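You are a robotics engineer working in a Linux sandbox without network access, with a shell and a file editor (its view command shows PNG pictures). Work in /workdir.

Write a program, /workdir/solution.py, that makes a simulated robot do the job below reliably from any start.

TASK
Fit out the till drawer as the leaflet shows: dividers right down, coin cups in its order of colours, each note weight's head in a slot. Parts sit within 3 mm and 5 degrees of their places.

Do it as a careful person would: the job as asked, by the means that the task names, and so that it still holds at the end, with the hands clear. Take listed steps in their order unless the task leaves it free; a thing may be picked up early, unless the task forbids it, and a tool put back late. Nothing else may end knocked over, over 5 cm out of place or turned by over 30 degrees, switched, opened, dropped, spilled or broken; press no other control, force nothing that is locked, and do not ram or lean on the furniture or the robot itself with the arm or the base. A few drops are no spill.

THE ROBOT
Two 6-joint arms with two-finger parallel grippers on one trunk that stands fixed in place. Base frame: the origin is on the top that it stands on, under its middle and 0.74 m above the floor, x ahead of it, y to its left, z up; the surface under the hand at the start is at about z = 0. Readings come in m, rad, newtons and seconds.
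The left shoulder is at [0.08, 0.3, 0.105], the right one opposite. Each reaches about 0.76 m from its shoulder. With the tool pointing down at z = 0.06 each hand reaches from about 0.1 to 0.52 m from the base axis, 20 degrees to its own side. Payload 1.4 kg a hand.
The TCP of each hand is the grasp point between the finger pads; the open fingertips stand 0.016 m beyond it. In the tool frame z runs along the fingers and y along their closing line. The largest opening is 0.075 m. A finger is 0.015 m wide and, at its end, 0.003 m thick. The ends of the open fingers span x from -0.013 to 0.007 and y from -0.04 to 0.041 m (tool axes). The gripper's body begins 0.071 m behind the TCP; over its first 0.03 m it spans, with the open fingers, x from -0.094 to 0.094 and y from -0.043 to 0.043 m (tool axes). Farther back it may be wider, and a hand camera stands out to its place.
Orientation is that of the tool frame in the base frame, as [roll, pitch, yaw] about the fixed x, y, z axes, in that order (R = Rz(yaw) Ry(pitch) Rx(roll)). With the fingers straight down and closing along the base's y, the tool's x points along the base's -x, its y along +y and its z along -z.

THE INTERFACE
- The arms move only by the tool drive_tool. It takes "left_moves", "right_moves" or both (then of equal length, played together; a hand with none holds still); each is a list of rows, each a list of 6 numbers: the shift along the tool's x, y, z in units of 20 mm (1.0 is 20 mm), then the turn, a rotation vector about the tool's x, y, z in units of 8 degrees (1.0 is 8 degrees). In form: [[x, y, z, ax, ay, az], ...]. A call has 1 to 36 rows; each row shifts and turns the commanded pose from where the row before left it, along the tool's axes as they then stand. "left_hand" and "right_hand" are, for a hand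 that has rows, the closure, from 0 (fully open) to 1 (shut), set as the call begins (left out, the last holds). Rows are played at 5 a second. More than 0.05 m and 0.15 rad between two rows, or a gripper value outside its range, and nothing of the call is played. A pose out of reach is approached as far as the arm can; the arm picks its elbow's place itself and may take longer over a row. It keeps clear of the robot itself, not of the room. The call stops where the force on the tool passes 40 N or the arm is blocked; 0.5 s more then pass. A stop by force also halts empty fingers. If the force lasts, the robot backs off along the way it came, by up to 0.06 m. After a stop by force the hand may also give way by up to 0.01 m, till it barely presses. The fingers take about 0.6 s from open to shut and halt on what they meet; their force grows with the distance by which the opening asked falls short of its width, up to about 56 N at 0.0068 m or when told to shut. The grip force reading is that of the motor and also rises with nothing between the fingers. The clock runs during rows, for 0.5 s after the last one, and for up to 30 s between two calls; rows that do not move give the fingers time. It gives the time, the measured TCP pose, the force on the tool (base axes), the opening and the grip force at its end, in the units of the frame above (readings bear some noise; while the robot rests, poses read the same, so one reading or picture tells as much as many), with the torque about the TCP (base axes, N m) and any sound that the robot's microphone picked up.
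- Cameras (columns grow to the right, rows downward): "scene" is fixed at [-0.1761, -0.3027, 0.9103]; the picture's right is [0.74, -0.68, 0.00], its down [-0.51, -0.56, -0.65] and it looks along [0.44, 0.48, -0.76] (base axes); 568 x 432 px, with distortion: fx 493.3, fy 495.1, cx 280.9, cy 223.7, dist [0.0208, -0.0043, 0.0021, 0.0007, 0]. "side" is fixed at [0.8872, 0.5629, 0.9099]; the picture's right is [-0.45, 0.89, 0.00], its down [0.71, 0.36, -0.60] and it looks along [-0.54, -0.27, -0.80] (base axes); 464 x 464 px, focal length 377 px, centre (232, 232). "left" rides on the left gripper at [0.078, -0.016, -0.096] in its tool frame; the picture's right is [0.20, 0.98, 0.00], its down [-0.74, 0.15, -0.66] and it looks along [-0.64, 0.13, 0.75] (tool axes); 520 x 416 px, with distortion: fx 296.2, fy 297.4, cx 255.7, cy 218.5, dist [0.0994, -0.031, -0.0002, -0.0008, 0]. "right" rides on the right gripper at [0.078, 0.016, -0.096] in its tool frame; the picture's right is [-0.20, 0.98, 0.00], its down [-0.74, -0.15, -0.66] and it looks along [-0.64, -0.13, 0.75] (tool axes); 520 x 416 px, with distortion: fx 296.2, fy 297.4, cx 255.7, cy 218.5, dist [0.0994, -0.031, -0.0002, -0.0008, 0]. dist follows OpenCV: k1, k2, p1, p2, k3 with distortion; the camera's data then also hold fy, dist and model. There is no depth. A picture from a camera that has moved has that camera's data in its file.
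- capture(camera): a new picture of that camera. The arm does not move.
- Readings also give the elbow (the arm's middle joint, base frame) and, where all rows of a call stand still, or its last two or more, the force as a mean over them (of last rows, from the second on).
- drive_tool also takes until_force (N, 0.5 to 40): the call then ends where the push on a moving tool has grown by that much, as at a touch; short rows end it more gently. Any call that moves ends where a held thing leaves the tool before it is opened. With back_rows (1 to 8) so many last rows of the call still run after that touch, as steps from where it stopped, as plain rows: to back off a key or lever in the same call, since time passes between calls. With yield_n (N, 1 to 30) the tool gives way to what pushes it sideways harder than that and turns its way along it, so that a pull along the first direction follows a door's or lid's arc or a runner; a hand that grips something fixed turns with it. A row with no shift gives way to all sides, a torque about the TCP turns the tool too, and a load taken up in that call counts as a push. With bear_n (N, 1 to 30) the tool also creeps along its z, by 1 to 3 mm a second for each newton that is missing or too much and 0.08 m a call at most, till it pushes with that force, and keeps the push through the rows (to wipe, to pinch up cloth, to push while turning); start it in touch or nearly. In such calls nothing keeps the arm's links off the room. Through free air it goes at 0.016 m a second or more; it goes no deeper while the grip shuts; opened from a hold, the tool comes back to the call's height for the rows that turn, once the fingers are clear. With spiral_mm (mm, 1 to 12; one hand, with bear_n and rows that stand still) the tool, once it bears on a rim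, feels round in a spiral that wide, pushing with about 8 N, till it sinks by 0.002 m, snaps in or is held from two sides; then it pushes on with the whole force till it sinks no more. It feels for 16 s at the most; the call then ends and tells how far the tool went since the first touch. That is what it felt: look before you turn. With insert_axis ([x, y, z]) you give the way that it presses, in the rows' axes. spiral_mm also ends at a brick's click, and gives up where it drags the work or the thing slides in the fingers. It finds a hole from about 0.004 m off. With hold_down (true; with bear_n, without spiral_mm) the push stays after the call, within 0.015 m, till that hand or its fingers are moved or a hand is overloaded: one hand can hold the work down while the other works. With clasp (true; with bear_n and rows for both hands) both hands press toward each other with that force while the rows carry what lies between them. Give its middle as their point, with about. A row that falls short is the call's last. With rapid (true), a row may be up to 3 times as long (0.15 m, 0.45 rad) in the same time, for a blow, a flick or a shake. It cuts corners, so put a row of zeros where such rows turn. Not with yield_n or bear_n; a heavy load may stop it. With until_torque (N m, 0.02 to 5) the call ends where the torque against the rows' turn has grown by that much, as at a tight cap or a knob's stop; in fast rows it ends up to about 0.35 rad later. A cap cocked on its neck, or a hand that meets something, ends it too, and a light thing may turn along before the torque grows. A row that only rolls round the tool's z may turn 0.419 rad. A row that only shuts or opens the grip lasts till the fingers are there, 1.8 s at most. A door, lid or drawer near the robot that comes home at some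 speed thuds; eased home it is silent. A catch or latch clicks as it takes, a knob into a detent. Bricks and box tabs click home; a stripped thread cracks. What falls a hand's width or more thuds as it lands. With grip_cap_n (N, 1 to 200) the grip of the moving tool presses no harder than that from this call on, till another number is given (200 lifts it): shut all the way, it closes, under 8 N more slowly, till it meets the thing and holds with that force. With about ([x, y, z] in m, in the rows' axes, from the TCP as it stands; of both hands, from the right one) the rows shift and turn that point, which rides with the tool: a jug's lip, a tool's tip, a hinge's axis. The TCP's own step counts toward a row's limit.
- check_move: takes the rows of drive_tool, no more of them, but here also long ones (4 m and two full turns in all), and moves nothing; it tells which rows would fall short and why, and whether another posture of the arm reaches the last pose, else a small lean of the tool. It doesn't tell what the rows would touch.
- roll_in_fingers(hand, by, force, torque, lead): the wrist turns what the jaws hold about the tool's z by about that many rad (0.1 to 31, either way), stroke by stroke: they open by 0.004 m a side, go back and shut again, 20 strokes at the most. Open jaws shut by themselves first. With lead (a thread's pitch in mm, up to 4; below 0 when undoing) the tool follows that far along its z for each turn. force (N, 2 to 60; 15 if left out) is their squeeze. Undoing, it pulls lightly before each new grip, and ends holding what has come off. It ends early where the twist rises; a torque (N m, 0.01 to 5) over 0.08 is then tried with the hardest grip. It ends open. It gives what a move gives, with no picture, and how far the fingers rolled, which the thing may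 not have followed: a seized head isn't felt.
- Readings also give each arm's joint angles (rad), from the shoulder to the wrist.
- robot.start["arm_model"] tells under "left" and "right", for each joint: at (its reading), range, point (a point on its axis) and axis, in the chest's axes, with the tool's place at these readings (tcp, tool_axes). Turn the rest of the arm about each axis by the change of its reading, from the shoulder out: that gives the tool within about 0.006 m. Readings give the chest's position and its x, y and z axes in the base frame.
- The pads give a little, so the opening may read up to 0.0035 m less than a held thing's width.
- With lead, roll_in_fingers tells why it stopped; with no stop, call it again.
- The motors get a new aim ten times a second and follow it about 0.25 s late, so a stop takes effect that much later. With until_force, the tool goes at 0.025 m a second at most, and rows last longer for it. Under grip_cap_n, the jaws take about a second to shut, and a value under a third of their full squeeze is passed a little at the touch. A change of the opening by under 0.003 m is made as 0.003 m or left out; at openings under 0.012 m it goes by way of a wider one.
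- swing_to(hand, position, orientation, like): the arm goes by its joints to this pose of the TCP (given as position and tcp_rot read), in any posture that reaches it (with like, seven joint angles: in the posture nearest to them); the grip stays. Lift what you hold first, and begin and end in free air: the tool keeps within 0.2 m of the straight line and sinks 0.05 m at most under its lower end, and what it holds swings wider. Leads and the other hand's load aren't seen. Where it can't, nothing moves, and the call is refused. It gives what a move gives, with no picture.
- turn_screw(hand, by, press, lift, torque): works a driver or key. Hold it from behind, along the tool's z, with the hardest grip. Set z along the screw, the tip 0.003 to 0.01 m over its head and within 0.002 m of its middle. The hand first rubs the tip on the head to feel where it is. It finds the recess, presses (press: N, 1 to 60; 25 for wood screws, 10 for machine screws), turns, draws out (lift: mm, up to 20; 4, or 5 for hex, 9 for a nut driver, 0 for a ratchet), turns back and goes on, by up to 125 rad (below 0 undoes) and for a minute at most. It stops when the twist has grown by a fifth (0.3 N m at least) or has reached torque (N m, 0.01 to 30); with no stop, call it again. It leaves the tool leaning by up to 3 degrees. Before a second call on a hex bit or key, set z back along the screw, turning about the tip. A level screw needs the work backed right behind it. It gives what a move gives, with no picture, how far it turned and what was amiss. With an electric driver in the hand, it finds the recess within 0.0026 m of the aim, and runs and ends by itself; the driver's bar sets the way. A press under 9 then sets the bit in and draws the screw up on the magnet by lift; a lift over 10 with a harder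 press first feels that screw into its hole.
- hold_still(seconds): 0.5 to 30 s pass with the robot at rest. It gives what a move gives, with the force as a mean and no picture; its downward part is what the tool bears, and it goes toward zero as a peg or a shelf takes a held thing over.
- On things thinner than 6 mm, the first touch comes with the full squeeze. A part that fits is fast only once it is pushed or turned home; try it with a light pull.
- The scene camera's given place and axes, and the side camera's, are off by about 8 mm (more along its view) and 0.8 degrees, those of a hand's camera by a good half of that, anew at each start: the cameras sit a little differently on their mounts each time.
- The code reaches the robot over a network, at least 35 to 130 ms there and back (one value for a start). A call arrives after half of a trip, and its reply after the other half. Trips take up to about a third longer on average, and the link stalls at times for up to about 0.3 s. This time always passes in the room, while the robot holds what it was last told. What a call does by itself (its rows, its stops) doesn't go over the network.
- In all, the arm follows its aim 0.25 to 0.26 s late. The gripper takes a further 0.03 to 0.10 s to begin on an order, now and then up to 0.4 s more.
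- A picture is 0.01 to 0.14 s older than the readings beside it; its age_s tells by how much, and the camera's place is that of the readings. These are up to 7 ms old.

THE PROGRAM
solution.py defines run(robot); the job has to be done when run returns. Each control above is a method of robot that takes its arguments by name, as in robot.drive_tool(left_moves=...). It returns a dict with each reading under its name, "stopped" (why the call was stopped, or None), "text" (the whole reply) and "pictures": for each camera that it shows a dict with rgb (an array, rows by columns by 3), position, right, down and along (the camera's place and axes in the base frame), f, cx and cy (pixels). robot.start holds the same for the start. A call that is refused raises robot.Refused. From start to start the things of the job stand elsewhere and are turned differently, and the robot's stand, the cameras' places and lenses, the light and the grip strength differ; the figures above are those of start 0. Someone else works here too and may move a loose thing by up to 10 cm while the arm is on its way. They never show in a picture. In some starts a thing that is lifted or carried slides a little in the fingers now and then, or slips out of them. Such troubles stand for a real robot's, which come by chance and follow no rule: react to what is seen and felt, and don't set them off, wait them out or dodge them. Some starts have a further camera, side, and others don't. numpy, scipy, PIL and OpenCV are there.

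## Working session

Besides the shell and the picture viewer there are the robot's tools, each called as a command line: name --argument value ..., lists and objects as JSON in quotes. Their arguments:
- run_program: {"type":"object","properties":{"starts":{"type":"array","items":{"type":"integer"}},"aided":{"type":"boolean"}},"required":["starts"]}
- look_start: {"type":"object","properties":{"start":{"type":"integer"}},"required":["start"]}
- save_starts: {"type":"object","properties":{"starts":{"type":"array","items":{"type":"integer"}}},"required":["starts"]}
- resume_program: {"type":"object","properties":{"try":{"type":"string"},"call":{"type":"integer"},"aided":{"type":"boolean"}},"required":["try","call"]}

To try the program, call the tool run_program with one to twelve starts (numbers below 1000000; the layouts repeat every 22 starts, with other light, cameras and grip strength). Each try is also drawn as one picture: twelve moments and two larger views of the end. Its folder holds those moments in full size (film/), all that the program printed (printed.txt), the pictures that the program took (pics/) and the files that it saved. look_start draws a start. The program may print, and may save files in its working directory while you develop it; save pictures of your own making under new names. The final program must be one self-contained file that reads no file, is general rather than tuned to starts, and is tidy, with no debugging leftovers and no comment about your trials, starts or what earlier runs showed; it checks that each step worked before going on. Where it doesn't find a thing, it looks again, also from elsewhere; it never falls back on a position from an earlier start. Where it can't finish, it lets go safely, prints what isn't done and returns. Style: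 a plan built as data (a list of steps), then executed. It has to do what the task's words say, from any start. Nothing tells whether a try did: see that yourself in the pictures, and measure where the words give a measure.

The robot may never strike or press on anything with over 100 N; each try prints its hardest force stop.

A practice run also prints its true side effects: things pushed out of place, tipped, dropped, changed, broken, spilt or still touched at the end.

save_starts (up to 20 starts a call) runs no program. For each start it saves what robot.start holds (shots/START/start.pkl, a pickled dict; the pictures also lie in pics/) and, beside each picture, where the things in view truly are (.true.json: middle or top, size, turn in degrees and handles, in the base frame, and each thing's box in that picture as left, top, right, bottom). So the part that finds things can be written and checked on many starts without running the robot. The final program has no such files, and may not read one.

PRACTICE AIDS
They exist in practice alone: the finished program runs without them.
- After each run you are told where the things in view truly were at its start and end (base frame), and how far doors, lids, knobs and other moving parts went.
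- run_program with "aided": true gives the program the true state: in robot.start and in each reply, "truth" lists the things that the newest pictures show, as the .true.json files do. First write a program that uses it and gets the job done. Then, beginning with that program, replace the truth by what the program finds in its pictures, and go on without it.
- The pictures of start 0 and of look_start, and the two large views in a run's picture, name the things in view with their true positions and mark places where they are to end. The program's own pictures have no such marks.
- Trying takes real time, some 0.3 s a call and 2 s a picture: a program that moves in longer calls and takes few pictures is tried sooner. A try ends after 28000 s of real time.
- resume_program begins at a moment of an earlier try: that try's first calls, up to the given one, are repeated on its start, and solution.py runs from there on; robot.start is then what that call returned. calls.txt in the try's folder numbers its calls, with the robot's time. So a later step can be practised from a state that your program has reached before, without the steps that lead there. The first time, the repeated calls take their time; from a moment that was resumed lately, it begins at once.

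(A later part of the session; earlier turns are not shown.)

run_program --starts '[100,101,102,103,104,105,106,107,108,109,110,111]' --aided true

```text
start 100: the program ran to its end; ended at 1522 s after 708 calls; force stops 0; side effects: none; picture: runs/031_start100/film.png
truly, at the start (base frame, m): till drawer middle [0.383, 0.31, 0.033], turned -88.0 degrees; long divider middle [0.253, 0.707, 0.029], turned 12.0 degrees; short divider middle [0.263, 0.658, 0.029], turned 12.0 degrees; short divider middle [0.274, 0.609, 0.029], turned 12.0 degrees; short divider middle [0.284, 0.56, 0.029], turned 12.0 degrees; coin cup middle [0.354, -0.109, 0.019], turned -109.0 degrees; coin cup middle [0.148, 0.041, 0.019], turned -52.0 degrees; coin cup middle [0.129, -0.092, 0.019], turned -137.0 degrees; coin cup middle [0.345, 0.048, 0.019], turned -113.0 degrees; note weight middle [0.473, 0.065, 0.021], turned -82.0 degrees; note weight middle [0.526, -0.004, 0.021], turned -98.0 degrees; note weight middle [0.485, -0.057, 0.021], turned -103.0 degrees; note weight middle [0.627, -0.163, 0.021], turned -34.0 degrees; till drawer leaflet middle [0.672, 0.25, 0.133], turned -87.0 degrees; divider rack middle [0.268, 0.634, 0.009], turned -78.0 degrees
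truly, at the end (base frame, m): till drawer middle [0.383, 0.31, 0.033], turned -88.0 degrees; long divider middle [0.353, 0.309, 0.031], turned -88.0 degrees; short divider middle [0.399, 0.227, 0.031], turned 2.0 degrees; short divider middle [0.393, 0.394, 0.031], turned 2.0 degrees; short divider middle [0.396, 0.311, 0.031], turned 2.0 degrees; coin cup middle [0.313, 0.433, 0.027], turned -88.0 degrees; coin cup middle [0.316, 0.349, 0.027], turned 92.0 degrees; coin cup middle [0.318, 0.265, 0.027], turned -88.0 degrees; coin cup middle [0.322, 0.181, 0.027], turned -88.0 degrees; note weight middle [0.469, 0.271, 0.029], turned -88.0 degrees; note weight middle [0.465, 0.355, 0.029], turned -88.0 degrees; note weight middle [0.472, 0.188, 0.029], turned -88.0 degrees; note weight middle [0.462, 0.439, 0.029], turned -88.0 degrees; divider rack middle [0.268, 0.634, 0.009], turned -78.0 degrees
the coin cups: the yellow cup slipped out of the left hand; trying again
The drawer is fitted out.

start 101: the program ran to its end; ended at 1636 s after 717 calls; force stops 0; side effects: none; picture: runs/031_start101/film.png
truly, at the start (base frame, m): till drawer middle [0.328, 0.165, 0.033], turned -91.0 degrees; long divider middle [0.358, 0.561, 0.029], turned -4.0 degrees; short divider middle [0.354, 0.511, 0.029], turned -4.0 degrees; short divider middle [0.351, 0.461, 0.029], turned -4.0 degrees; short divider middle [0.347, 0.411, 0.029], turned -4.0 degrees; coin cup middle [0.281, -0.276, 0.019], turned 36.0 degrees; coin cup middle [0.107, -0.147, 0.019], turned -116.0 degrees; coin cup middle [0.166, -0.271, 0.019], turned -63.0 degrees; coin cup middle [0.28, -0.085, 0.019], turned -151.0 degrees; note weight middle [0.434, -0.092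, 0.021], turned -81.0 degrees; note weight middle [0.321, -0.176, 0.021], turned -78.0 degrees; note weight middle [0.543, -0.184, 0.021], turned 127.0 degrees; note weight middle [0.379, -0.293, 0.021], turned -6.0 degrees; divider rack middle [0.353, 0.486, 0.009], turned -94.0 degrees; till drawer leaflet middle [0.626, 0.117, 0.133], turned -87.0 degrees
truly, at the end (base frame, m): till drawer middle [0.326, 0.164, 0.033], turned -91.0 degrees; long divider middle [0.296, 0.165, 0.031], turned -91.0 degrees; short divider middle [0.338, 0.08, 0.031], turned -1.0 degrees; short divider middle [0.339, 0.165, 0.031], turned -1.0 degrees; short divider middle [0.34, 0.248, 0.031], turned -1.0 degrees; coin cup middle [0.262, 0.291, 0.027], turned 89.0 degrees; coin cup middle [0.261, 0.208, 0.027], turned -91.0 degrees; coin cup middle [0.26, 0.122, 0.027], turned 89.0 degrees; coin cup middle [0.26, 0.039, 0.027], turned -91.0 degrees; note weight middle [0.411, 0.205, 0.029], turned -90.0 degrees; note weight middle [0.409, 0.038, 0.029], turned -91.0 degrees; note weight middle [0.41, 0.123, 0.029], turned -91.0 degrees; note weight middle [0.412, 0.29, 0.029], turned -92.0 degrees; divider rack middle [0.353, 0.486, 0.009], turned -94.0 degrees
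The drawer is fitted out.

start 102: the program ran to its end; ended at 1407 s after 677 calls; force stops 0; side effects: none; picture: runs/031_start102/film.png
truly, at the start (base frame, m): till drawer middle [0.287, 0.158, 0.033], turned -87.0 degrees; long divider middle [0.348, 0.566, 0.029], turned -13.0 degrees; short divider middle [0.337, 0.517, 0.029], turned -13.0 degrees; short divider middle [0.325, 0.468, 0.029], turned -13.0 degrees; short divider middle [0.313, 0.42, 0.029], turned -13.0 degrees; coin cup middle [0.296, -0.256, 0.019], turned 109.0 degrees; coin cup middle [0.053, -0.136, 0.019], turned -57.0 degrees; coin cup middle [0.174, -0.227, 0.019], turned 84.0 degrees; coin cup middle [0.291, -0.129, 0.019], turned -12.0 degrees; note weight middle [0.447, -0.091, 0.021], turned -91.0 degrees; note weight middle [0.473, -0.145, 0.021], turned -98.0 degrees; note weight middle [0.476, -0.2, 0.021], turned -91.0 degrees; note weight middle [0.438, -0.292, 0.021], turned -138.0 degrees; divider rack middle [0.331, 0.493, 0.009], turned -103.0 degrees
truly, at the end (base frame, m): till drawer middle [0.287, 0.158, 0.033], turned -87.0 degrees; long divider middle [0.257, 0.156, 0.031], turned -87.0 degrees; short divider middle [0.304, 0.075, 0.031], turned 3.0 degrees; short divider middle [0.3, 0.159, 0.031], turned 3.0 degrees; short divider middle [0.296, 0.242, 0.031], turned 3.0 degrees; coin cup middle [0.214, 0.279, 0.027], turned 93.0 degrees; coin cup middle [0.219, 0.197, 0.027], turned 93.0 degrees; coin cup middle [0.223, 0.112, 0.027], turned 93.0 degrees; coin cup middle [0.228, 0.028, 0.027], turned -87.0 degrees; note weight middle [0.369, 0.205, 0.029], turned -87.0 degrees; note weight middle [0.364, 0.288, 0.029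], turned -87.0 degrees; note weight middle [0.374, 0.12, 0.029], turned -87.0 degrees; note weight middle [0.378, 0.038, 0.029], turned -89.0 degrees; divider rack middle [0.331, 0.493, 0.009], turned -103.0 degrees
The drawer is fitted out.

start 103: the program ran to its end; ended at 1440 s after 668 calls; force stops 0; side effects: none; picture: runs/031_start103/film.png
truly, at the start (base frame, m): till drawer middle [0.315, -0.141, 0.033], turned -88.0 degrees; long divider middle [0.34, 0.278, 0.029], turned 19.0 degrees; short divider middle [0.357, 0.231, 0.029], turned 19.0 degrees; short divider middle [0.373, 0.184, 0.029], turned 19.0 degrees; short divider middle [0.39, 0.137, 0.029], turned 19.0 degrees; coin cup middle [0.3, -0.553, 0.019], turned -68.0 degrees; coin cup middle [0.127, -0.456, 0.019], turned 122.0 degrees; coin cup middle [0.079, -0.592, 0.019], turned 135.0 degrees; coin cup middle [0.242, -0.438, 0.019], turned -93.0 degrees; note weight middle [0.445, -0.39, 0.021], turned -90.0 degrees; note weight middle [0.388, -0.479, 0.021], turned -17.0 degrees; note weight middle [0.604, -0.418, 0.021], turned 81.0 degrees; note weight middle [0.548, -0.537, 0.021], turned 34.0 degrees; divider rack middle [0.365, 0.208, 0.009], turned -71.0 degrees
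truly, at the end (base frame, m): till drawer middle [0.315, -0.141, 0.033], turned -88.0 degrees; long divider middle [0.285, -0.141, 0.031], turned -88.0 degrees; short divider middle [0.326, -0.056, 0.031], turned 2.0 degrees; short divider middle [0.331, -0.224, 0.031], turned 2.0 degrees; short divider middle [0.328, -0.14, 0.031], turned 2.0 degrees; coin cup middle [0.246, -0.016, 0.027], turned -88.0 degrees; coin cup middle [0.248, -0.102, 0.027], turned -88.0 degrees; coin cup middle [0.25, -0.185, 0.027], turned -88.0 degrees; coin cup middle [0.252, -0.268, 0.027], turned -88.0 degrees; note weight middle [0.403, -0.264, 0.029], turned -88.0 degrees; note weight middle [0.401, -0.18, 0.029], turned -88.0 degrees; note weight middle [0.396, -0.012, 0.029], turned -88.0 degrees; note weight middle [0.399, -0.096, 0.029], turned -88.0 degrees; divider rack middle [0.365, 0.207, 0.009], turned -71.0 degrees
The drawer is fitted out.

start 104: the program ran to its end; ended at 1608 s after 759 calls; force stops 0; side effects: none; picture: runs/031_start104/film.png
truly, at the start (base frame, m): till drawer middle [0.33, 0.299, 0.033], turned -2.0 degrees; long divider middle [0.291, 0.656, 0.029], turned 8.0 degrees; short divider middle [0.298, 0.607, 0.029], turned 8.0 degrees; short divider middle [0.305, 0.557, 0.029], turned 8.0 degrees; short divider middle [0.312, 0.508, 0.029], turned 8.0 degrees; coin cup middle [0.359, -0.122, 0.019], turned 27.0 degrees; coin cup middle [0.222, 0.023, 0.019], turned 87.0 degrees; coin cup middle [0.165, -0.102, 0.019], turned 24.0 degrees; coin cup middle [0.36, 0.087, 0.019], turned -99.0 degrees; note weight middle [0.527, 0.064, 0.021], turned -92.0 degrees; note weight middle [0.518, 0.014, 0.021],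 turned -80.0 degrees; note weight middle [0.524, -0.046, 0.021], turned -86.0 degrees; note weight middle [0.479, -0.146, 0.021], turned 86.0 degrees; till drawer leaflet middle [0.649, 0.303, 0.133], turned -89.0 degrees; divider rack middle [0.301, 0.582, 0.009], turned -82.0 degrees
truly, at the end (base frame, m): till drawer middle [0.33, 0.299, 0.033], turned -1.0 degrees; long divider middle [0.329, 0.269, 0.031], turned -1.0 degrees; short divider middle [0.414, 0.31, 0.031], turned 88.0 degrees; short divider middle [0.246, 0.314, 0.031], turned 89.0 degrees; short divider middle [0.33, 0.312, 0.031], turned 89.0 degrees; coin cup middle [0.202, 0.235, 0.027], turned -2.0 degrees; coin cup middle [0.285, 0.233, 0.027], turned -1.0 degrees; coin cup middle [0.37, 0.232, 0.027], turned -1.0 degrees; coin cup middle [0.454, 0.229, 0.027], turned 179.0 degrees; note weight middle [0.374, 0.382, 0.029], turned -1.0 degrees; note weight middle [0.459, 0.38, 0.029], turned -1.0 degrees; note weight middle [0.206, 0.387, 0.029], turned -2.0 degrees; note weight middle [0.29, 0.384, 0.029], turned -1.0 degrees; divider rack middle [0.301, 0.582, 0.009], turned -82.0 degrees
the coin cups: the yellow cup is not where it was; trying again
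the note weights: the note weight cannot be fitted with this grip; trying again
The drawer is fitted out.

start 105: the program ran to its end; ended at 1601 s after 714 calls; force stops 0; side effects: none; picture: runs/031_start105/film.png
truly, at the start (base frame, m): till drawer middle [0.31, 0.303, 0.033], turned -91.0 degrees; long divider middle [0.332, 0.723, 0.029], turned 20.0 degrees; short divider middle [0.349, 0.676, 0.029], turned 20.0 degrees; short divider middle [0.366, 0.629, 0.029], turned 20.0 degrees; short divider middle [0.383, 0.582, 0.029], turned 20.0 degrees; coin cup middle [0.479, -0.216, 0.019], turned 176.0 degrees; coin cup middle [0.206, 0.036, 0.019], turned 24.0 degrees; coin cup middle [0.187, -0.092, 0.019], turned 137.0 degrees; coin cup middle [0.326, 0.049, 0.019], turned -88.0 degrees; note weight middle [0.484, 0.058, 0.021], turned -80.0 degrees; note weight middle [0.476, 0.0, 0.021], turned -90.0 degrees; note weight middle [0.405, -0.058, 0.021], turned -77.0 degrees; note weight middle [0.559, -0.062, 0.021], turned 60.0 degrees; till drawer leaflet middle [0.661, 0.3, 0.133], turned -92.0 degrees; divider rack middle [0.357, 0.652, 0.009], turned -70.0 degrees
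truly, at the end (base frame, m): till drawer middle [0.31, 0.303, 0.033], turned -91.0 degrees; long divider middle [0.281, 0.304, 0.031], turned 89.0 degrees; short divider middle [0.325, 0.387, 0.031], turned -1.0 degrees; short divider middle [0.322, 0.219, 0.031], turned -1.0 degrees; short divider middle [0.323, 0.303, 0.031], turned -1.0 degrees; coin cup middle [0.246, 0.431, 0.027], turned -90.0 degrees; coin cup middle [0.245, 0.346, 0.027], turned 89.0 degrees; coin cup middle [0.243, 0.261, 0.027], turned 90.0 degrees; coin cup middle [0.243, 0.178, 0.027], turned -91.0 degrees; note weight middle [0.393, 0.176, 0.029], turned -90.0 degrees; note weight middle [0.395, 0.345, 0.029], turned -92.0 degrees; note weight middle [0.394, 0.261, 0.029], turned -91.0 degrees; note weight middle [0.396, 0.429, 0.029], turned -91.0 degrees; divider rack middle [0.357, 0.652, 0.009], turned -70.0 degrees
the coin cups: the yellow cup slipped out of the left hand; trying again
the coin cups: the yellow cup slipped out of the left hand; trying again
the note weights: the note weight slipped out of the left hand; trying again
The drawer is fitted out.

start 106: the program ran to its end; ended at 1538 s after 750 calls; force stops 0; side effects: none; picture: runs/031_start106/film.png
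truly, at the start (base frame, m): till drawer middle [0.304, 0.131, 0.033], turned -88.0 degrees; long divider middle [0.339, 0.565, 0.029], turned -21.0 degrees; short divider middle [0.321, 0.518, 0.029], turned -21.0 degrees; short divider middle [0.303, 0.471, 0.029], turned -21.0 degrees; short divider middle [0.286, 0.424, 0.029], turned -21.0 degrees; coin cup middle [0.354, -0.349, 0.019], turned -115.0 degrees; coin cup middle [0.09, -0.079, 0.019], turned -102.0 degrees; coin cup middle [0.279, -0.24, 0.019], turned 88.0 degrees; coin cup middle [0.287, -0.127, 0.019], turned -97.0 degrees; note weight middle [0.537, -0.057, 0.021], turned 121.0 degrees; note weight middle [0.524, -0.161, 0.021], turned 81.0 degrees; note weight middle [0.611, -0.237, 0.021], turned -118.0 degrees; note weight middle [0.448, -0.269, 0.021], turned -5.0 degrees; divider rack middle [0.312, 0.495, 0.009], turned -111.0 degrees; till drawer leaflet middle [0.595, 0.229, 0.133], turned -95.0 degrees
truly, at the end (base frame, m): till drawer middle [0.304, 0.131, 0.033], turned -88.0 degrees; long divider middle [0.273, 0.13, 0.031], turned -88.0 degrees; short divider middle [0.319, 0.047, 0.031], turned 2.0 degrees; short divider middle [0.316, 0.132, 0.031], turned 2.0 degrees; short divider middle [0.314, 0.215, 0.031], turned 2.0 degrees; coin cup middle [0.233, 0.254, 0.027], turned -89.0 degrees; coin cup middle [0.236, 0.171, 0.027], turned 92.0 degrees; coin cup middle [0.24, 0.086, 0.027], turned 92.0 degrees; coin cup middle [0.242, 0.003, 0.027], turned -88.0 degrees; note weight middle [0.384, 0.261, 0.029], turned -90.0 degrees; note weight middle [0.386, 0.177, 0.029], turned -89.0 degrees; note weight middle [0.389, 0.093, 0.029], turned -89.0 degrees; note weight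 middle [0.392, 0.008, 0.029], turned -89.0 degrees; divider rack middle [0.312, 0.495, 0.009], turned -111.0 degrees; till drawer leaflet middle [0.595, 0.229, 0.133], turned -95.0 degrees
the note weights: the note weight cannot be fitted with this grip; trying again
The drawer is fitted out.

start 107: the program ran to its end; ended at 1437 s after 665 calls; force stops 0; side effects: none; picture: runs/031_start107/film.png
truly, at the start (base frame, m): till drawer middle [0.288, 0.116, 0.033], turned -90.0 degrees; long divider middle [0.391, 0.518, 0.029], turned -1.0 degrees; short divider middle [0.39, 0.468, 0.029], turned -1.0 degrees; short divider middle [0.39, 0.418, 0.029], turned -1.0 degrees; short divider middle [0.389, 0.368, 0.029], turned -1.0 degrees; coin cup middle [0.3, -0.284, 0.019], turned -97.0 degrees; coin cup middle [0.181, -0.196, 0.019], turned -112.0 degrees; coin cup middle [0.224, -0.39, 0.019], turned 93.0 degrees; coin cup middle [0.303, -0.183, 0.019], turned -91.0 degrees; note weight middle [0.453, -0.143, 0.021], turned 78.0 degrees; note weight middle [0.455, -0.187, 0.021], turned -88.0 degrees; note weight middle [0.504, -0.279, 0.021], turned 31.0 degrees; note weight middle [0.382, -0.298, 0.021], turned -4.0 degrees; divider rack middle [0.39, 0.443, 0.009], turned -91.0 degrees; till drawer leaflet middle [0.603, 0.128, 0.133], turned -90.0 degrees
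truly, at the end (base frame, m): till drawer middle [0.286, 0.115, 0.033], turned -90.0 degrees; long divider middle [0.256, 0.115, 0.031], turned -90.0 degrees; short divider middle [0.3, 0.032, 0.031], turned 0.0 degrees; short divider middle [0.299, 0.115, 0.031], turned 0.0 degrees; short divider middle [0.299, 0.2, 0.031], turned 0.0 degrees; coin cup middle [0.219, 0.242, 0.027], turned -90.0 degrees; coin cup middle [0.219, 0.157, 0.027], turned -90.0 degrees; coin cup middle [0.22, 0.074, 0.027], turned 90.0 degrees; coin cup middle [0.22, -0.012, 0.027], turned -90.0 degrees; note weight middle [0.37, 0.158, 0.029], turned -90.0 degrees; note weight middle [0.371, -0.01, 0.029], turned -89.0 degrees; note weight middle [0.37, 0.242, 0.029], turned -90.0 degrees; note weight middle [0.371, 0.074, 0.029], turned -89.0 degrees; divider rack middle [0.39, 0.443, 0.009], turned -91.0 degrees
the coin cups: the blue cup slipped out of the right hand; trying again
The drawer is fitted out.

start 108: the program ran to its end; ended at 7795 s after 3686 calls; force stops 0; side effects: till long is still touched; picture: runs/031_start108/film.png
truly, at the start (base frame, m): till drawer middle [0.32, 0.315, 0.033], turned 89.0 degrees; long divider middle [0.262, 0.709, 0.029], turned 5.0 degrees; short divider middle [0.267, 0.66, 0.029], turned 5.0 degrees; short divider middle [0.272, 0.61, 0.029], turned 5.0 degrees; short divider middle [0.276, 0.56, 0.029], turned 5.0 degrees; coin cup middle [0.38, -0.085, 0.019], turned -37.0 degrees; coin cup middle [0.148, 0.028, 0.019], turned 49.0 degrees; coin cup middle [0.214, -0.166, 0.019], turned 145.0 degrees; coin cup middle [0.317, 0.038, 0.019], turned -62.0 degrees; note weight middle [0.598, 0.113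, 0.021], turned -87.0 degrees; note weight middle [0.536, 0.048, 0.021], turned 89.0 degrees; note weight middle [0.571, -0.081, 0.021], turned -158.0 degrees; note weight middle [0.51, -0.19, 0.021], turned -90.0 degrees; till drawer leaflet middle [0.619, 0.395, 0.133], turned -94.0 degrees; divider rack middle [0.269, 0.635, 0.009], turned -85.0 degrees
truly, at the end (base frame, m): till drawer middle [0.32, 0.317, 0.033], turned 89.0 degrees; long divider middle [0.257, 0.358, 0.083], turned -2.0 degrees; short divider middle [0.381, 0.301, 0.011], turned 87.0 degrees; short divider middle [0.304, 0.234, 0.035], turned 179.0 degrees; short divider middle [0.095, 0.791, 0.003], turned -106.0 degrees; coin cup middle [0.38, -0.085, 0.019], turned -37.0 degrees; coin cup middle [0.148, 0.028, 0.019], turned 49.0 degrees; coin cup middle [0.214, -0.166, 0.019], turned 145.0 degrees; coin cup middle [0.317, 0.038, 0.019], turned -62.0 degrees; note weight middle [0.598, 0.113, 0.021], turned -87.0 degrees; note weight middle [0.536, 0.048, 0.021], turned 89.0 degrees; note weight middle [0.571, -0.081, 0.021], turned -158.0 degrees; note weight middle [0.51, -0.19, 0.021], turned -90.0 degrees; divider rack middle [0.269, 0.638, 0.009], turned -85.0 degrees; till drawer leaflet middle [0.619, 0.395, 0.133], turned -94.0 degrees
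the short dividers: the short divider cannot be fitted with this grip; trying again
the short dividers: the short divider did not go in; trying again
the short dividers: the short divider did not go in; trying again
the short dividers: the short divider is not where it was; trying again
the short dividers: the short divider is not where it was; trying again
the short dividers: the short divider cannot be fitted with this grip; trying again
the short dividers: the short divider did not go in; trying again
the short dividers: the short divider did not go in; trying again
the short dividers: the short divider did not go in; trying again
the short dividers: the short divider cannot be fitted with this grip; trying again
the short dividers: the short divider cannot be fitted with this grip; trying again
the short dividers: no place to set down the short divider; trying again
Not done: the short dividers, the coin cups, the note weights (too many tries failed).

start 109: the program ran to its end; ended at 1467 s after 644 calls; force stops 0; side effects: none; picture: runs/031_start109/film.png
truly, at the start (base frame, m): till drawer middle [0.297, 0.246, 0.033], turned -83.0 degrees; long divider middle [0.397, 0.671, 0.029], turned 9.0 degrees; short divider middle [0.405, 0.621, 0.029], turned 9.0 degrees; short divider middle [0.413, 0.572, 0.029], turned 9.0 degrees; short divider middle [0.42, 0.522, 0.029], turned 9.0 degrees; coin cup middle [0.405, -0.197, 0.019], turned -70.0 degrees; coin cup middle [0.151, -0.032, 0.019], turned -63.0 degrees; coin cup middle [0.277, -0.192, 0.019], turned -162.0 degrees; coin cup middle [0.262, -0.058, 0.019], turned -109.0 degrees; note weight middle [0.472, -0.002, 0.021], turned -82.0 degrees; note weight middle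 [0.473, -0.06, 0.021], turned -96.0 degrees; note weight middle [0.445, -0.1, 0.021], turned -90.0 degrees; note weight middle [0.613, -0.039, 0.021], turned 91.0 degrees; divider rack middle [0.409, 0.597, 0.009], turned -81.0 degrees
truly, at the end (base frame, m): till drawer middle [0.297, 0.246, 0.033], turned -83.0 degrees; long divider middle [0.268, 0.242, 0.031], turned -83.0 degrees; short divider middle [0.3, 0.331, 0.031], turned 7.0 degrees; short divider middle [0.321, 0.165, 0.031], turned 7.0 degrees; short divider middle [0.31, 0.248, 0.031], turned 7.0 degrees; coin cup middle [0.215, 0.363, 0.027], turned -83.0 degrees; coin cup middle [0.227, 0.28, 0.027], turned -83.0 degrees; coin cup middle [0.237, 0.197, 0.027], turned -83.0 degrees; coin cup middle [0.248, 0.113, 0.027], turned -82.0 degrees; note weight middle [0.386, 0.215, 0.029], turned -82.0 degrees; note weight middle [0.375, 0.299, 0.029], turned -83.0 degrees; note weight middle [0.397, 0.132, 0.029], turned -82.0 degrees; note weight middle [0.365, 0.382, 0.029], turned -83.0 degrees; divider rack middle [0.409, 0.598, 0.009], turned -81.0 degrees; till drawer leaflet middle [0.595, 0.25, 0.133], turned -87.0 degrees
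The drawer is fitted out.

start 110: the program ran to its end; ended at 1495 s after 662 calls; force stops 0; side effects: none; picture: runs/031_start110/film.png
truly, at the start (base frame, m): till drawer middle [0.343, 0.311, 0.033], turned -95.0 degrees; long divider middle [0.321, 0.736, 0.029], turned 9.0 degrees; short divider middle [0.329, 0.687, 0.029], turned 9.0 degrees; short divider middle [0.336, 0.637, 0.029], turned 9.0 degrees; short divider middle [0.344, 0.588, 0.029], turned 9.0 degrees; coin cup middle [0.337, -0.126, 0.019], turned 120.0 degrees; coin cup middle [0.177, -0.001, 0.019], turned -17.0 degrees; coin cup middle [0.186, -0.118, 0.019], turned -144.0 degrees; coin cup middle [0.311, 0.048, 0.019], turned 8.0 degrees; note weight middle [0.556, 0.067, 0.021], turned -103.0 degrees; note weight middle [0.462, 0.019, 0.021], turned -89.0 degrees; note weight middle [0.551, -0.062, 0.021], turned 110.0 degrees; note weight middle [0.498, -0.171, 0.021], turned -53.0 degrees; till drawer leaflet middle [0.685, 0.342, 0.133], turned -90.0 degrees; divider rack middle [0.332, 0.662, 0.009], turned -81.0 degrees
truly, at the end (base frame, m): till drawer middle [0.343, 0.311, 0.033], turned -95.0 degrees; long divider middle [0.313, 0.314, 0.031], turned 85.0 degrees; short divider middle [0.363, 0.393, 0.031], turned -5.0 degrees; short divider middle [0.348, 0.227, 0.031], turned -5.0 degrees; short divider middle [0.355, 0.31, 0.031], turned -5.0 degrees; coin cup middle [0.289, 0.442, 0.027], turned -95.0 degrees; coin cup middle [0.281, 0.359, 0.027], turned 85.0 degrees; coin cup middle [0.273, 0.276, 0.027], turned -95.0 degrees; coin cup middle [0.265, 0.192, 0.027], turned 85.0 degrees; note weight middle [0.43, 0.346, 0.029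], turned -96.0 degrees; note weight middle [0.423, 0.262, 0.029], turned -96.0 degrees; note weight middle [0.438, 0.429, 0.029], turned -96.0 degrees; note weight middle [0.415, 0.179, 0.029], turned -95.0 degrees; divider rack middle [0.332, 0.662, 0.009], turned -81.0 degrees
The drawer is fitted out.

start 111: the program ran to its end; ended at 1857 s after 835 calls; force stops 0; side effects: none; picture: runs/031_start111/film.png
truly, at the start (base frame, m): till drawer middle [0.29, 0.308, 0.033], turned -88.0 degrees; long divider middle [0.395, 0.706, 0.029], turned 11.0 degrees; short divider middle [0.404, 0.657, 0.029], turned 11.0 degrees; short divider middle [0.414, 0.607, 0.029], turned 11.0 degrees; short divider middle [0.423, 0.558, 0.029], turned 11.0 degrees; coin cup middle [0.396, -0.077, 0.019], turned 171.0 degrees; coin cup middle [0.173, 0.043, 0.019], turned 117.0 degrees; coin cup middle [0.158, -0.121, 0.019], turned -32.0 degrees; coin cup middle [0.361, 0.057, 0.019], turned -95.0 degrees; note weight middle [0.475, 0.159, 0.021], turned -8.0 degrees; note weight middle [0.47, 0.017, 0.021], turned -90.0 degrees; note weight middle [0.625, -0.03, 0.021], turned -107.0 degrees; note weight middle [0.464, -0.175, 0.021], turned 101.0 degrees; till drawer leaflet middle [0.633, 0.259, 0.133], turned -93.0 degrees; divider rack middle [0.409, 0.632, 0.009], turned -79.0 degrees
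truly, at the end (base frame, m): till drawer middle [0.29, 0.308, 0.033], turned -88.0 degrees; long divider middle [0.26, 0.307, 0.031], turned -88.0 degrees; short divider middle [0.303, 0.308, 0.031], turned 2.0 degrees; short divider middle [0.306, 0.224, 0.031], turned 2.0 degrees; short divider middle [0.3, 0.392, 0.031], turned 2.0 degrees; coin cup middle [0.22, 0.432, 0.027], turned -88.0 degrees; coin cup middle [0.222, 0.347, 0.027], turned 92.0 degrees; coin cup middle [0.225, 0.264, 0.027], turned -88.0 degrees; coin cup middle [0.228, 0.18, 0.027], turned -88.0 degrees; note weight middle [0.378, 0.185, 0.029], turned -88.0 degrees; note weight middle [0.376, 0.268, 0.029], turned -88.0 degrees; note weight middle [0.37, 0.437, 0.029], turned -89.0 degrees; note weight middle [0.373, 0.352, 0.029], turned -88.0 degrees; divider rack middle [0.409, 0.632, 0.009], turned -79.0 degrees; till drawer leaflet middle [0.633, 0.259, 0.133], turned -93.0 degrees
the long divider: the long divider cannot be fitted with this grip; trying again
the long divider: the long divider cannot be fitted with this grip; trying again
the coin cups: the white cup slipped out of the left hand; trying again
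The drawer is fitted out.
```

```bash
cd /workdir && cp -r src dev/src_031 && ls -la runs/031_start108 && head -n 150 runs/031_start108/dbg.txt | cut -c1-170
```

```text
total 487352
drwxr-xr-x  4 agent agent      4096 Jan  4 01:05 .
drwxr-xr-x 97 agent agent      4096 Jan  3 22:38 ..
-rw-r--r--  1 agent agent     84376 Jan  1  1970 calls.txt
-rw-r--r--  1 agent agent     76265 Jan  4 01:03 dbg.txt
drwxr-xr-x  2 agent agent      4096 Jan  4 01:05 film
-rw-r--r--  1 agent agent   1433935 Jan  1  1970 film.png
-rw-r--r--  1 agent agent 497154844 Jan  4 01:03 log.pkl
drwxr-xr-x  2 agent agent    135168 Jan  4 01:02 pics
-rw-r--r--  1 agent agent       970 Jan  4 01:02 printed.txt
-rw-r--r--  1 agent agent    125994 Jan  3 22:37 solution.py
#58 locate drawer -> #61 [305.8 314.6 0.1][-0.0 0.0 88.9]
#61 locate rack -> #64 [272.8 584.1 0.1][0.1 0.1 -84.5]
#64 PICK long divider left cost 1.5 final True spot [22.0 0.0 33.0] lean -16 t=246
   at grip [1.2 -1.5 0.4][0.1 0.4 0.0] l57 | l75 opening 5.1
#78 [342.6 315.0 82.0][0.6 0.8 89.0] d78 l62 d81 l35 | d78 l65 d82 l43
#82 hov [-2.5 1.9 0.7][-2.4 0.5 3.2] r-9 h-1,-2,1,-0 F2 T? d79 l58 d83 l47 | d79 l63 d83 l54
#85 hov [-2.6 1.6 -1.8][-2.5 0.9 0.1] r-9 h-0,-2,1,-0 F1 T? d79 l56 d83 l43 | d79 l64 d83 l49
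#88 hov [0.6 0.6 -1.0][0.6 1.0 -0.3] r-9 h0,-3,1,-0 F0 T? d80 l56 d82 l42 | d80 l65 d83 l46
#93 go4 [-1.5 0.3 38.8][-1.5 0.2 37.8] r-0 h0,-3,1,-0 F-3 T? d78 l58 d82 l44 | d78 l65 d82 l48
#96 go1 [-2.8 -0.0 3.8][-2.8 3.2 3.8] r0 h1,-3,1,-0 F2 T? d80 l52 d76 l40 | d80 l55 d76 l41
#99 go1 [-2.6 -0.2 3.4][-2.6 3.6 3.1] r0 h0,-3,1,-0 F-2 T? d80 l52 d85 l40 | d80 l55 d85 l41
#102 go1 [-2.2 -0.6 3.5][-2.2 2.5 3.3] r-0 h-0,-3,1,-0 F-1 T? d80 l52 d84 l40 | d80 l55 d84 l39
#105 go1 [-1.8 -0.2 3.5][-1.8 1.5 3.2] r-0 h-0,-3,1,-0 F0 T? d80 l54 d85 l39 | d80 l56 d86 l40
#108 go1 [-0.8 0.4 3.3][-0.8 1.0 3.1] r-0 h-0,-3,1,-0 F-1 T? d79 l53 d84 l40 | d79 l55 d84 l40
#111 go1 [-1.8 1.3 3.2][-1.8 1.5 4.5] r0 h0,-3,1,-0 F-2 T? d79 l53 d85 l41 | d79 l55 d85 l40
#116 LEFT [-2.3 1.0 0.4][-0.3 0.3 0.1] T? d79 l51 d83 l48 | d79 l51 d83 l47
#118 PICK long divider left cost 1.2 final True spot [22.0 0.0 33.0] lean 8 t=348
   at grip [0.3 -0.4 0.0][-0.1 0.2 -0.0] l61 opening 5.1
#128 [347.3 318.2 77.6][-0.3 0.7 89.3] d67 l78 d0 l0
#134 [347.2 314.4 83.4][-0.3 1.0 89.1] d68 l79 d69 l38 | d68 l84 d69 l21
#138 hov [0.2 4.0 -7.2][0.2 1.7 -1.7] r-9 h-1,3,2,0 F1 T? d70 l81 d69 l34 | d70 l80 d71 l33
#141 hov [1.2 -0.8 0.3][1.2 1.4 0.3] r-9 h-0,4,2,0 F1 T? d65 l76 d69 l34 | d65 l81 d72 l19
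#144 hov [2.0 -4.4 3.4][2.0 -3.8 0.3] r-10 h0,4,1,0 F1 T? d65 l78 d68 l41 | d64 l79 d70 l32
#147 hov [0.5 3.8 -2.9][0.6 1.4 -1.2] r-9 h0,4,1,0 F1 T? d67 l81 d72 l32 | d68 l83 d72 l32
#150 hov [0.0 1.9 1.4][0.0 0.3 -1.3] r-9 h0,5,1,0 F2 T? d66 l80 d72 l34 | d66 l81 d72 l27
#155 go4 [-2.3 -3.6 37.5][-2.2 -0.9 39.8] r-0 h0,5,1,0 F-1 T? d60 l83 d71 l37 | d62 l83 d71 l37
#158 go1 [1.8 -2.1 9.2][1.9 -2.9 2.5] r-1 h0,2,0,0 F2 T? d66 l72 d75 l41 | d67 l72 d75 l46
#161 go1 [1.0 -3.1 2.1][1.0 -0.8 2.9] r-0 h0,2,1,0 F1 T? d69 l71 d74 l40 | d70 l73 d74 l42
#164 go1 [8.6 -1.0 4.7][8.6 -0.3 3.8] r-0 h7,1,0,-0 F-1 T? d68 l72 d75 l41 | d69 l72 d76 l43
#167 go1 [1.8 -2.8 5.3][1.8 -2.3 3.6] r-0 h8,1,0,-0 F-2 T? d68 l80 d76 l41 | d68 l82 d76 l43
#170 go1 [1.5 -2.5 4.2][1.5 -1.4 4.5] r-0 h8,1,0,-0 F0 T? d68 l79 d76 l42 | d68 l82 d76 l42
#173 go1 [1.5 -2.6 4.2][1.5 -1.5 4.4] r-0 h8,1,0,-0 F-0 T? d68 l77 d69 l42 | d68 l82 d69 l44
#178 LEFT [-1.4 -2.0 0.2][-1.4 0.7 -1.1] T? d62 l76 d70 l39 | d62 l76 d69 l41
#180 PICK long divider left cost 1.1 final True spot [22.0 0.0 33.0] lean -0 t=458
   at grip [1.0 -1.5 0.9][-0.7 0.4 -0.4] l62 opening 5.1
#190 [351.3 322.9 76.6][-0.3 0.2 89.3] d70 l77 d0 l0
#197 [348.2 316.9 83.8][-0.0 0.6 89.5] d68 l80 d69 l30 | d68 l81 d69 l30
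#201 hov [0.7 -0.4 -3.1][0.8 0.8 1.1] r-9 h3,1,2,0 F1 T? d68 l71 d70 l26 | d68 l74 d71 l25
#204 hov [1.5 1.9 -0.3][1.5 -0.7 -0.3] r-9 h4,1,2,0 F1 T? d69 l72 d69 l24 | d69 l74 d70 l26
#207 hov [2.2 1.0 -0.7][2.2 0.4 -3.9] r-9 h4,1,2,0 F2 T? d69 l76 d70 l25 | d69 l77 d70 l26
#210 hov [0.6 0.0 -0.5][0.6 -0.3 0.2] r-9 h4,1,2,0 F0 T? d69 l71 d70 l25 | d69 l72 d70 l26
#215 go4 [0.1 0.9 40.7][0.1 1.5 39.8] r1 h5,1,1,0 F-2 T? d63 l83 d69 l41 | d63 l84 d69 l41
#218 go1 [-0.8 -4.9 6.6][-0.7 -0.8 5.0] r0 h7,-2,1,-0 F1 T? d65 l69 d71 l50 | d65 l70 d71 l49
#221 go1 [-0.3 -1.5 3.1][-0.3 -0.8 3.1] r-0 h7,-2,1,-0 F0 T? d67 l71 d69 l50 | d68 l71 d69 l51
#226 LEFT [-0.4 -0.9 -0.6][0.2 0.3 0.0] T? d68 l72 d70 l51 | d68 l73 d70 l51
#229 PICK short divider left cost 6.6 final False spot [0.0 0.0 33.0] lean -16 t=558
   at grip [0.0 1.8 -0.3][0.2 0.0 -0.0] s80 opening 5.1
   set down at [180.0 -75.6 0.0][0.0 0.0 0.0]
#244 [177.9 -74.2 73.6][0.4 -0.1 0.1] d81 s75 d0 s93
#247 [181.2 -75.4 6.5][0.1 0.7 0.1] d72 s76 d0 s87
#250 [180.3 -74.7 4.4][0.2 0.3 0.1] d70 s76 d0 s88
#253 [180.0 -74.2 -2.1][0.5 -0.1 0.5] d69 s73 d0 s82
#258 LEFT [180.4 -74.5 -1.9][-0.2 0.0 0.5] T-8/-8 E-2,5,-3,-3 d81 s70 d0 s87
#260 PICK short divider left cost 1.2 final True spot [0.0 0.0 33.0] lean -0 t=613
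   at grip [-0.3 -0.6 -1.6][0.5 -0.0 -0.2] s88 opening 5.1
#274 [301.9 319.1 85.4][1.3 0.3 179.5] d82 s81 d72 s68
#278 hov [-0.1 -1.2 -0.4][-0.1 -1.7 -1.7] r-9 h3,-0,-0,-0 F1 T57/57 E1,0,-2,-1 d81 s62 d76 s57 | d83 s81 d76 s50
#281 hov [2.9 0.1 0.0][2.9 -0.4 -1.7] r-9 h3,-0,-1,-0 F1 T57/58 E0,0,-2,-1 d80 s65 d76 s61
#284 hov [0.6 -0.1 -0.0][0.6 -0.3 1.1] r-9 h3,-0,-0,-0 F1 T58/60 E0,0,-2,-2 d81 s66 d76 s59 | d82 s83 d76 s55
#288 go4 [-1.1 -1.2 38.4][-1.1 -0.3 39.4] r-1 h3,-0,-0,-0 F2 T40/41 E0,0,-2,-2 d82 s73 d75 s50 | d82 s81 d75 s47
#291 go1 [0.6 -1.2 25.4][0.6 -0.3 25.7] r-1 h3,-1,-0,-0 F1 T27/27 E1,0,-2,-1 d81 s67 d71 s50 | d81 s78 d71 s50
#295 go4 [-1.3 -0.6 20.0][-1.3 -0.3 22.0] r-0 h3,-1,-0,-0 F4 T22/23 E1,0,-2,-1 d81 s70 d71 s49 | d81 s80 d72 s48
#299 go4 [-1.6 -0.6 20.3][-1.6 -0.4 21.8] r-0 h3,-1,-0,-0 F4 T22/23 E1,0,-2,-1 d81 s69 d71 s52 | d81 s79 d71 s50
#303 go4 [-1.7 -0.7 19.9][-1.7 -0.4 22.1] r-0 h2,-1,-0,-0 F5 T21/24 E1,-1,-1,-2 d81 s68 d71 s52 | d81 s79 d71 s50
#307 go4 [-1.7 -0.9 18.7][-1.7 -0.3 22.6] r-0 h2,-1,-0,-0 F4 T20/24 E1,0,-1,-1 d81 s68 d71 s51 | d81 s79 d71 s50
#309  [-1.9 -0.9 18.5][-1.8 -0.4 22.8] r-0 h2,-1,-0,-0 F4 T20/24 E1,0,-1,-1 d81 s67 d71 s51 | d81 s78 d71 s49
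#312 up [-3.3 -1.5 61.0][-3.3 0.1 65.7] r-0 h2,-1,-0,-0 F-4 T62/67 E0,-1,-1,-1 d82 s65 d77 s59 | d82 s78 d76 s56
#316 hov [-0.4 -3.1 0.0][-0.4 -3.3 -0.9] r8 h2,-1,-0,-0 F2 T57/57 E0,-1,-1,0 d82 s76 d76 s73
#319 hov [-0.3 -0.2 -0.5][-0.3 -0.4 -1.4] r9 h2,-1,-0,-0 F2 T57/57 E1,0,-2,-1 d82 s75 d75 s74
#323 go4 [-0.1 -0.0 39.6][-0.1 -0.6 38.6] r0 h2,-1,-1,-0 F1 T40/40 E1,0,-1,0 d82 s62 d75 s57 | d82 s80 d75 s53
#326 go1 [-0.6 0.0 27.6][-0.6 -0.6 27.1] r-0 h2,-1,-1,-0 F1 T28/29 E0,-1,-1,-1 d80 s56 d72 s50 | d81 s75 d73 s47
#330 go4 [-2.0 -0.3 19.6][-2.0 -0.5 22.6] r-0 h2,-1,-0,-0 F0 T20/24 E1,-1,0,-1 d80 s61 d72 s49 | d81 s76 d72 s47
#334 go4 [-2.0 0.0 17.8][-1.9 -0.4 23.7] r-0 h2,-1,-0,-0 F2 T18/25 E0,-1,0,-1 d81 s62 d71 s50 | d82 s78 d72 s46
#338 go4 [-2.2 0.0 19.1][-2.2 -0.3 23.1] r-0 h2,-1,-0,-0 F3 T19/24 E0,-1,0,-1 d81 s59 d71 s55 | d81 s75 d71 s52
#342 go4 [-2.3 -0.1 17.4][-2.2 -0.3 24.1] r-0 h2,-1,-0,-0 F3 T18/25 E0,-1,-1,-1 d82 s60 d71 s53 | d82 s78 d72 s50
#344  [-2.3 -0.1 17.3][-2.2 -0.4 24.1] r-0 h2,-1,-0,-0 F3 T18/25 E0,-1,-1,-1 d81 s57 d71 s54 | d81 s76 d71 s50
#347 up [-0.4 0.2 59.3][-0.2 -0.2 67.1] r-0 h2,-1,-0,-0 F-3 T59/68 E0,-1,0,-1 d82 s67 d77 s68
#351 hov [-0.4 1.3 1.6][-0.4 1.1 0.9] r-9 h2,-1,-0,-0 F1 T58/59 E0,0,-1,-1 d81 s57 d76 s59 | d82 s80 d76 s57
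#355 go4 [-2.6 -1.0 40.4][-2.5 -0.4 46.6] r-1 h2,-1,-0,-0 F6 T41/48 E1,-1,-1,-1 d82 s62 d76 s53 | d82 s82 d76 s48
#357  [-2.6 -1.1 40.3][-2.5 -0.4 46.7] r-1 h2,-1,-0,-0 F6 T41/48 E1,-1,-1,-1 d82 s62 d76 s53 | d82 s83 d76 s48
#360 up [-0.5 -1.0 61.1][-0.5 -0.2 66.7] r-1 h2,-1,-0,-0 F-3 T62/68 E1,0,-1,-1 d83 s67 d78 s60 | d83 s71 d78 s60
#364 hov [1.5 -2.4 -0.6][1.5 -3.6 -2.1] r9 h2,-1,-1,-0 F2 T56/57 E0,-1,-2,-1 d83 s79 d73 s75
#367 hov [0.9 -0.0 -1.1][0.9 -0.5 -1.2] r9 h2,-1,-1,-0 F1 T56/57 E1,0,-1,-1 d83 s74 d73 s74
#370 hov [0.3 -0.6 -0.9][0.3 -0.6 -0.9] r9 h2,-1,-1,-0 F2 T56/57 E0,-1,0,-1 d83 s74 d74 s74
#374 go4 [0.1 -0.1 41.7][0.2 -0.7 38.9] r-0 h2,-1,-1,-0 F-0 T40/42 E1,0,-1,0 d83 s64 d75 s56 | d83 s88 d75 s52
#377 go1 [-0.5 -0.6 27.7][-0.5 -0.6 27.7] r-0 h2,-1,-1,-0 F1 T28/29 E1,0,0,-1 d82 s58 d71 s50 | d82 s80 d71 s45
#381 go4 [0.1 -0.1 17.3][0.1 -0.5 18.0] r-0 h2,-1,-1,-0 F-2 T18/20 E0,-1,-1,-2 d80 s59 d69 s55 | d81 s80 d70 s52
#384 go1 [0.1 -0.3 5.1][0.1 -0.6 4.1] r-0 h2,-1,-1,-0 F6 T6/6 E1,0,-2,-1 d78 s57 d70 s59 | d78 s77 d71 s58
#389 LEFT [-0.1 -0.5 2.0][0.4 2.0 -0.3] T0/8 E1,0,-2,-2 d84 s76 d78 s66
#391 PICK short divider left cost 0.8 final True spot [0.0 0.0 33.0] lean -8 t=980
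   at grip [0.6 0.4 0.2][-0.1 -0.2 -0.4] s75 opening 5.1
#401 [306.7 315.2 77.2][-4.0 1.5 179.0] d84 s87 d0 s0
#407 [304.5 315.8 86.8][2.5 0.3 179.4] d83 s87 d75 s67
#411 hov [1.1 1.1 -1.7][1.1 1.7 -5.2] r-9 h-1,-2,0,-0 F0 T53/57 E1,0,-2,-2 d81 s71 d75 s52 | d81 s88 d74 s44
#414 hov [-0.2 -1.0 1.3][-0.2 -1.4 1.3] r-9 h-1,-2,0,-0 F1 T59/60 E0,0,-1,-2 d81 s67 d75 s55 | d81 s86 d75 s48
#419 go4 [1.6 -1.8 37.3][1.6 -0.5 38.4] r-1 h-1,-2,0,-0 F2 T40/40 E1,0,-3,-2 d83 s73 d75 s54 | d82 s83 d74 s50
#422 go1 [2.0 -1.8 23.7][2.0 -1.0 23.0] r-0 h-1,-1,0,-0 F2 T25/27 E2,0,-2,-3 d81 s75 d77 s56 | d82 s86 d77 s53
#426 go4 [2.3 -1.4 16.3][2.3 -1.0 15.3] r0 h-1,-1,-0,-0 F1 T18/19 E2,-1,-3,-3 d80 s66 d78 s56 | d80 s81 d78 s52
#429 go1 [1.4 -1.3 3.4][1.4 -1.3 3.4] r-0 h-1,-1,0,-0 F4 T6/6 E2,-1,-3,-3 d78 s68 d78 s62
#434 LEFT [0.8 -1.0 1.4][0.5 2.3 -0.1] T0/8 E0,0,-3,-2 d85 s81 d78 s68
#436 PICK short divider left cost 0.8 final True spot [0.0 0.0 33.0] lean -8 t=1091
   at grip [1.3 0.7 0.5][-0.2 0.0 -0.3] s74 opening 5.1
#446 [303.9 313.9 78.0][-4.4 1.8 179.0] d84 s88 d0 s0
#452 [306.4 313.6 87.2][1.8 0.2 179.0] d83 s87 d78 s62
#456 hov [-0.9 1.7 -1.7][-0.9 2.0 -2.0] r-9 h-3,-2,0,0 F2 T56/58 E1,-1,-1,-3 d81 s72 d74 s58 | d82 s85 d73 s57
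#459 hov [0.9 -1.0 -0.5][0.9 -0.5 -1.4] r-9 h-3,-2,0,0 F1 T57/60 E2,-1,-2,-4 d82 s70 d79 s58 | d82 s84 d78 s57
#463 go4 [1.3 -3.3 38.0][1.3 -1.1 37.7] r-1 h-3,-2,0,0 F1 T39/42 E2,-2,-1,-4 d83 s80 d79 s57 | d83 s86 d78 s56
#466 go1 [1.1 -3.7 23.4][1.1 -1.6 24.4] r-0 h-3,-2,0,0 F2 T26/28 E3,-2,-3,-4 d81 s75 d80 s60 | d81 s83 d80 s59
#470 go4 [1.0 -3.8 17.1][1.0 -1.4 17.5] r-0 h-3,-2,0,0 F1 T20/21 E3,-2,-3,-4 d80 s72 d79 s62
#473 go1 [1.0 -3.8 3.1][1.0 -1.8 3.5] r-0 h-3,-2,0,0 F4 T6/7 E2,-2,-3,-3 d78 s72 d80 s63
#478 LEFT [0.5 -1.4 1.9][0.6 2.4 -0.4] T0/8 E1,-1,-3,-1 d85 s82 d78 s68
#480 PICK short divider left cost 0.8 final True spot [0.0 0.0 33.0] lean -8 t=1206
   at grip [1.8 0.2 0.1][-0.3 0.0 -0.2] s75 opening 5.1
#490 [304.0 313.2 78.6][-4.5 1.4 178.7] d83 s88 d0 s0
#496 [306.1 313.5 86.9][1.9 0.4 179.0] d83 s85 d76 s55 | d83 s89 d76 s58
#500 hov [0.4 1.2 -0.8][0.4 0.8 -0.5] r-9 h-2,-2,0,-0 F2 T57/59 E1,0,-1,-3 d80 s70 d78 s53 | d80 s86 d77 s52
#504 go4 [0.1 -2.8 37.6][0.1 -0.4 36.5] r-0 h-2,-1,0,-0 F1 T38/41 E2,-1,-2,-3 d82 s79 d76 s55 | d82 s88 d76 s53
#507 go1 [1.8 -2.5 25.0][1.8 -0.8 23.7] r0 h-3,-1,0,-0 F1 T26/29 E2,-1,-2,-4 d82 s80 d78 s56 | d82 s90 d78 s54
#511 go4 [1.1 -2.5 17.0][1.1 -1.2 14.6] r0 h-3,-0,0,-0 F-0 T17/21 E2,-1,-2,-4 d80 s74 d77 s56 | d80 s86 d78 s55
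#514 go1 [1.5 -2.3 4.7][1.5 -1.5 2.8] r-0 h-3,-0,0,0 F4 T6/9 E1,-1,-3,-4 d78 s73 d76 s56 | d78 s84 d76 s56
#519 LEFT [0.6 -1.4 1.0][0.5 2.3 -0.3] T0/8 E1,-1,-4,-2 d84 s81 d79 s64
#521 PICK short divider left cost 0.8 final True spot [0.0 0.0 33.0] lean -8 t=1328
   at grip [1.7 -0.0 -0.3][-0.2 0.2 -0.5] s72 opening 5.1
#531 [306.6 313.7 77.9][-3.7 1.8 178.9] d82 s89 d0 s0
#537 [306.4 313.0 85.7][0.4 0.4 178.9] d81 s89 d80 s66
#541 hov [0.9 1.4 -2.6][0.9 0.7 -1.2] r-9 h-2,-0,1,0 F2 T56/61 E2,0,-2,-5 d80 s80 d80 s47 | d80 s89 d80 s47
#544 hov [-0.4 -1.2 -3.0][-0.4 0.9 -2.5] r-9 h-2,0,2,0 F2 T55/61 E2,0,-1,-7 d80 s81 d80 s47 | d80 s89 d80 s47
#547 hov [-0.4 -0.4 1.4][-0.4 0.3 1.1] r-9 h-2,0,2,0 F2 T58/66 E2,0,0,-8 d77 s82 d80 s48 | d77 s89 d80 s48
#551 go4 [1.3 2.9 43.7][1.3 0.3 42.7] r0 h-2,1,1,0 F5 T44/52 E3,-1,-1,-8 d78 s91 d79 s65
#554 go1 [1.9 2.9 44.9][3.9 -0.2 14.7] r1 h-3,-1,-7,-0 F6 T16/52 E2,-1,-1,-7 d77 s54 d78 s25 | d77 s86 d78 s55
#556  [1.9 3.0 45.3][4.0 -0.3 14.4] r1 h-3,-1,-7,-0 F6 T16/52 E2,-1,-2,-7 d77 s87 d78 s55 | d77 s89 d78 s55
#559 up [5.2 -0.7 95.9][7.7 -1.6 61.3] r0 h-2,-2,-7,-0 F-3 T63/101 E3,0,-2,-6 d76 s85 d79 s67
#563 hov [0.2 -3.1 1.7][0.2 -4.0 1.1] r8 h-1,-2,-7,-0 F1 T59/64 E2,0,-1,-5 d73 s89 d73 s72
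#566 hov [1.7 0.3 -1.4][1.7 1.1 -2.5] r9 h-1,-2,-7,-0 F2 T55/60 E2,0,-1,-5 d72 s90 d76 s72
#569 hov [0.5 0.3 0.6][0.5 0.2 0.1] r9 h-1,-3,-7,0 F2 T58/62 E1,-1,-1,-5 d71 s91 d74 s74
#574 go4 [-3.5 -1.8 43.4][-3.4 -0.0 50.0] r-0 h-1,-2,-7,0 F5 T48/51 E1,-1,-5,-1 d73 s79 d81 s60 | d73 s84 d81 s60
#576  [-3.5 -1.9 43.0][-3.4 0.0 50.2] r-0 h-1,-2,-7,0 F5 T48/51 E1,-1,-5,-1 d73 s82 d82 s60
#579 up [-2.8 -2.2 62.4][-2.8 0.0 68.6] r0 h-1,-2,-7,0 F-3 T67/69 E1,0,-5,0 d72 s84 d79 s62
#583 hov [-1.0 0.6 -0.9][-0.9 0.8 1.9] r-9 h-1,-2,-7,0 F1 T59/62 E3,-1,-3,-3 d73 s76 d80 s55 | d73 s86 d80 s56
#586 hov [0.5 1.8 -1.1][0.5 1.7 -1.8] r-9 h-2,-2,-7,0 F2 T55/62 E2,0,0,-6 d73 s79 d80 s59 | d73 s88 d80 s59
#589 hov [-0.6 -0.1 -0.6][-0.6 -0.3 -0.3] r-9 h-2,-1,-6,0 F2 T56/63 E2,-1,0,-6 d73 s79 d79 s56 | d73 s87 d80 s58
#594 go4 [-1.0 1.1 44.1][-1.0 0.1 44.1] r-1 h-1,-1,-7,0 F6 T44/52 E2,0,0,-8 d71 s85 d80 s60
#597 go1 [-0.6 1.9 46.0][0.9 -0.2 20.0] r-0 h-1,-3,-15,0 F8 T20/52 E1,0,0,-6 d70 s42 d82 s26 | d70 s85 d82 s57
#599  [-0.5 2.1 46.4][1.1 -0.4 19.4] r-0 h-1,-3,-15,-0 F8 T20/52 E1,0,-1,-6 d70 s85 d82 s57 | d70 s87 d82 s58
#602 up [1.7 1.3 92.0][3.6 -0.5 61.8] r-0 h-1,-3,-15,-0 F-4 T63/97 E2,0,-1,-5 d70 s81 d78 s68
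#606 hov [0.5 -1.5 -0.2][0.5 -2.2 -0.3] r9 h-1,-4,-16,-0 F1 T57/61 E1,-1,-1,-4 d68 s84 d80 s70
#609 hov [0.4 -0.2 -0.8][0.4 -0.0 -2.4] r9 h-1,-4,-16,-0 F2 T55/61 E1,0,-1,-5 d68 s85 d81 s71
#614 go4 [-4.2 -1.4 43.6][-4.0 -0.1 50.7] r-0 h-1,-4,-15,0 F6 T48/52 E2,0,-4,-1 d68 s80 d84 s61
#616  [-4.3 -1.5 43.4][-4.2 -0.1 50.7] r-0 h-1,-4,-15,0 F6 T48/52 E2,-1,-5,-1 d68 s80 d85 s61
#619 up [-3.1 -1.2 62.6][-3.0 0.9 69.8] r-1 h-1,-4,-15,0 F-3 T67/71 E2,-1,-4,-1 d68 s80 d83 s61
```

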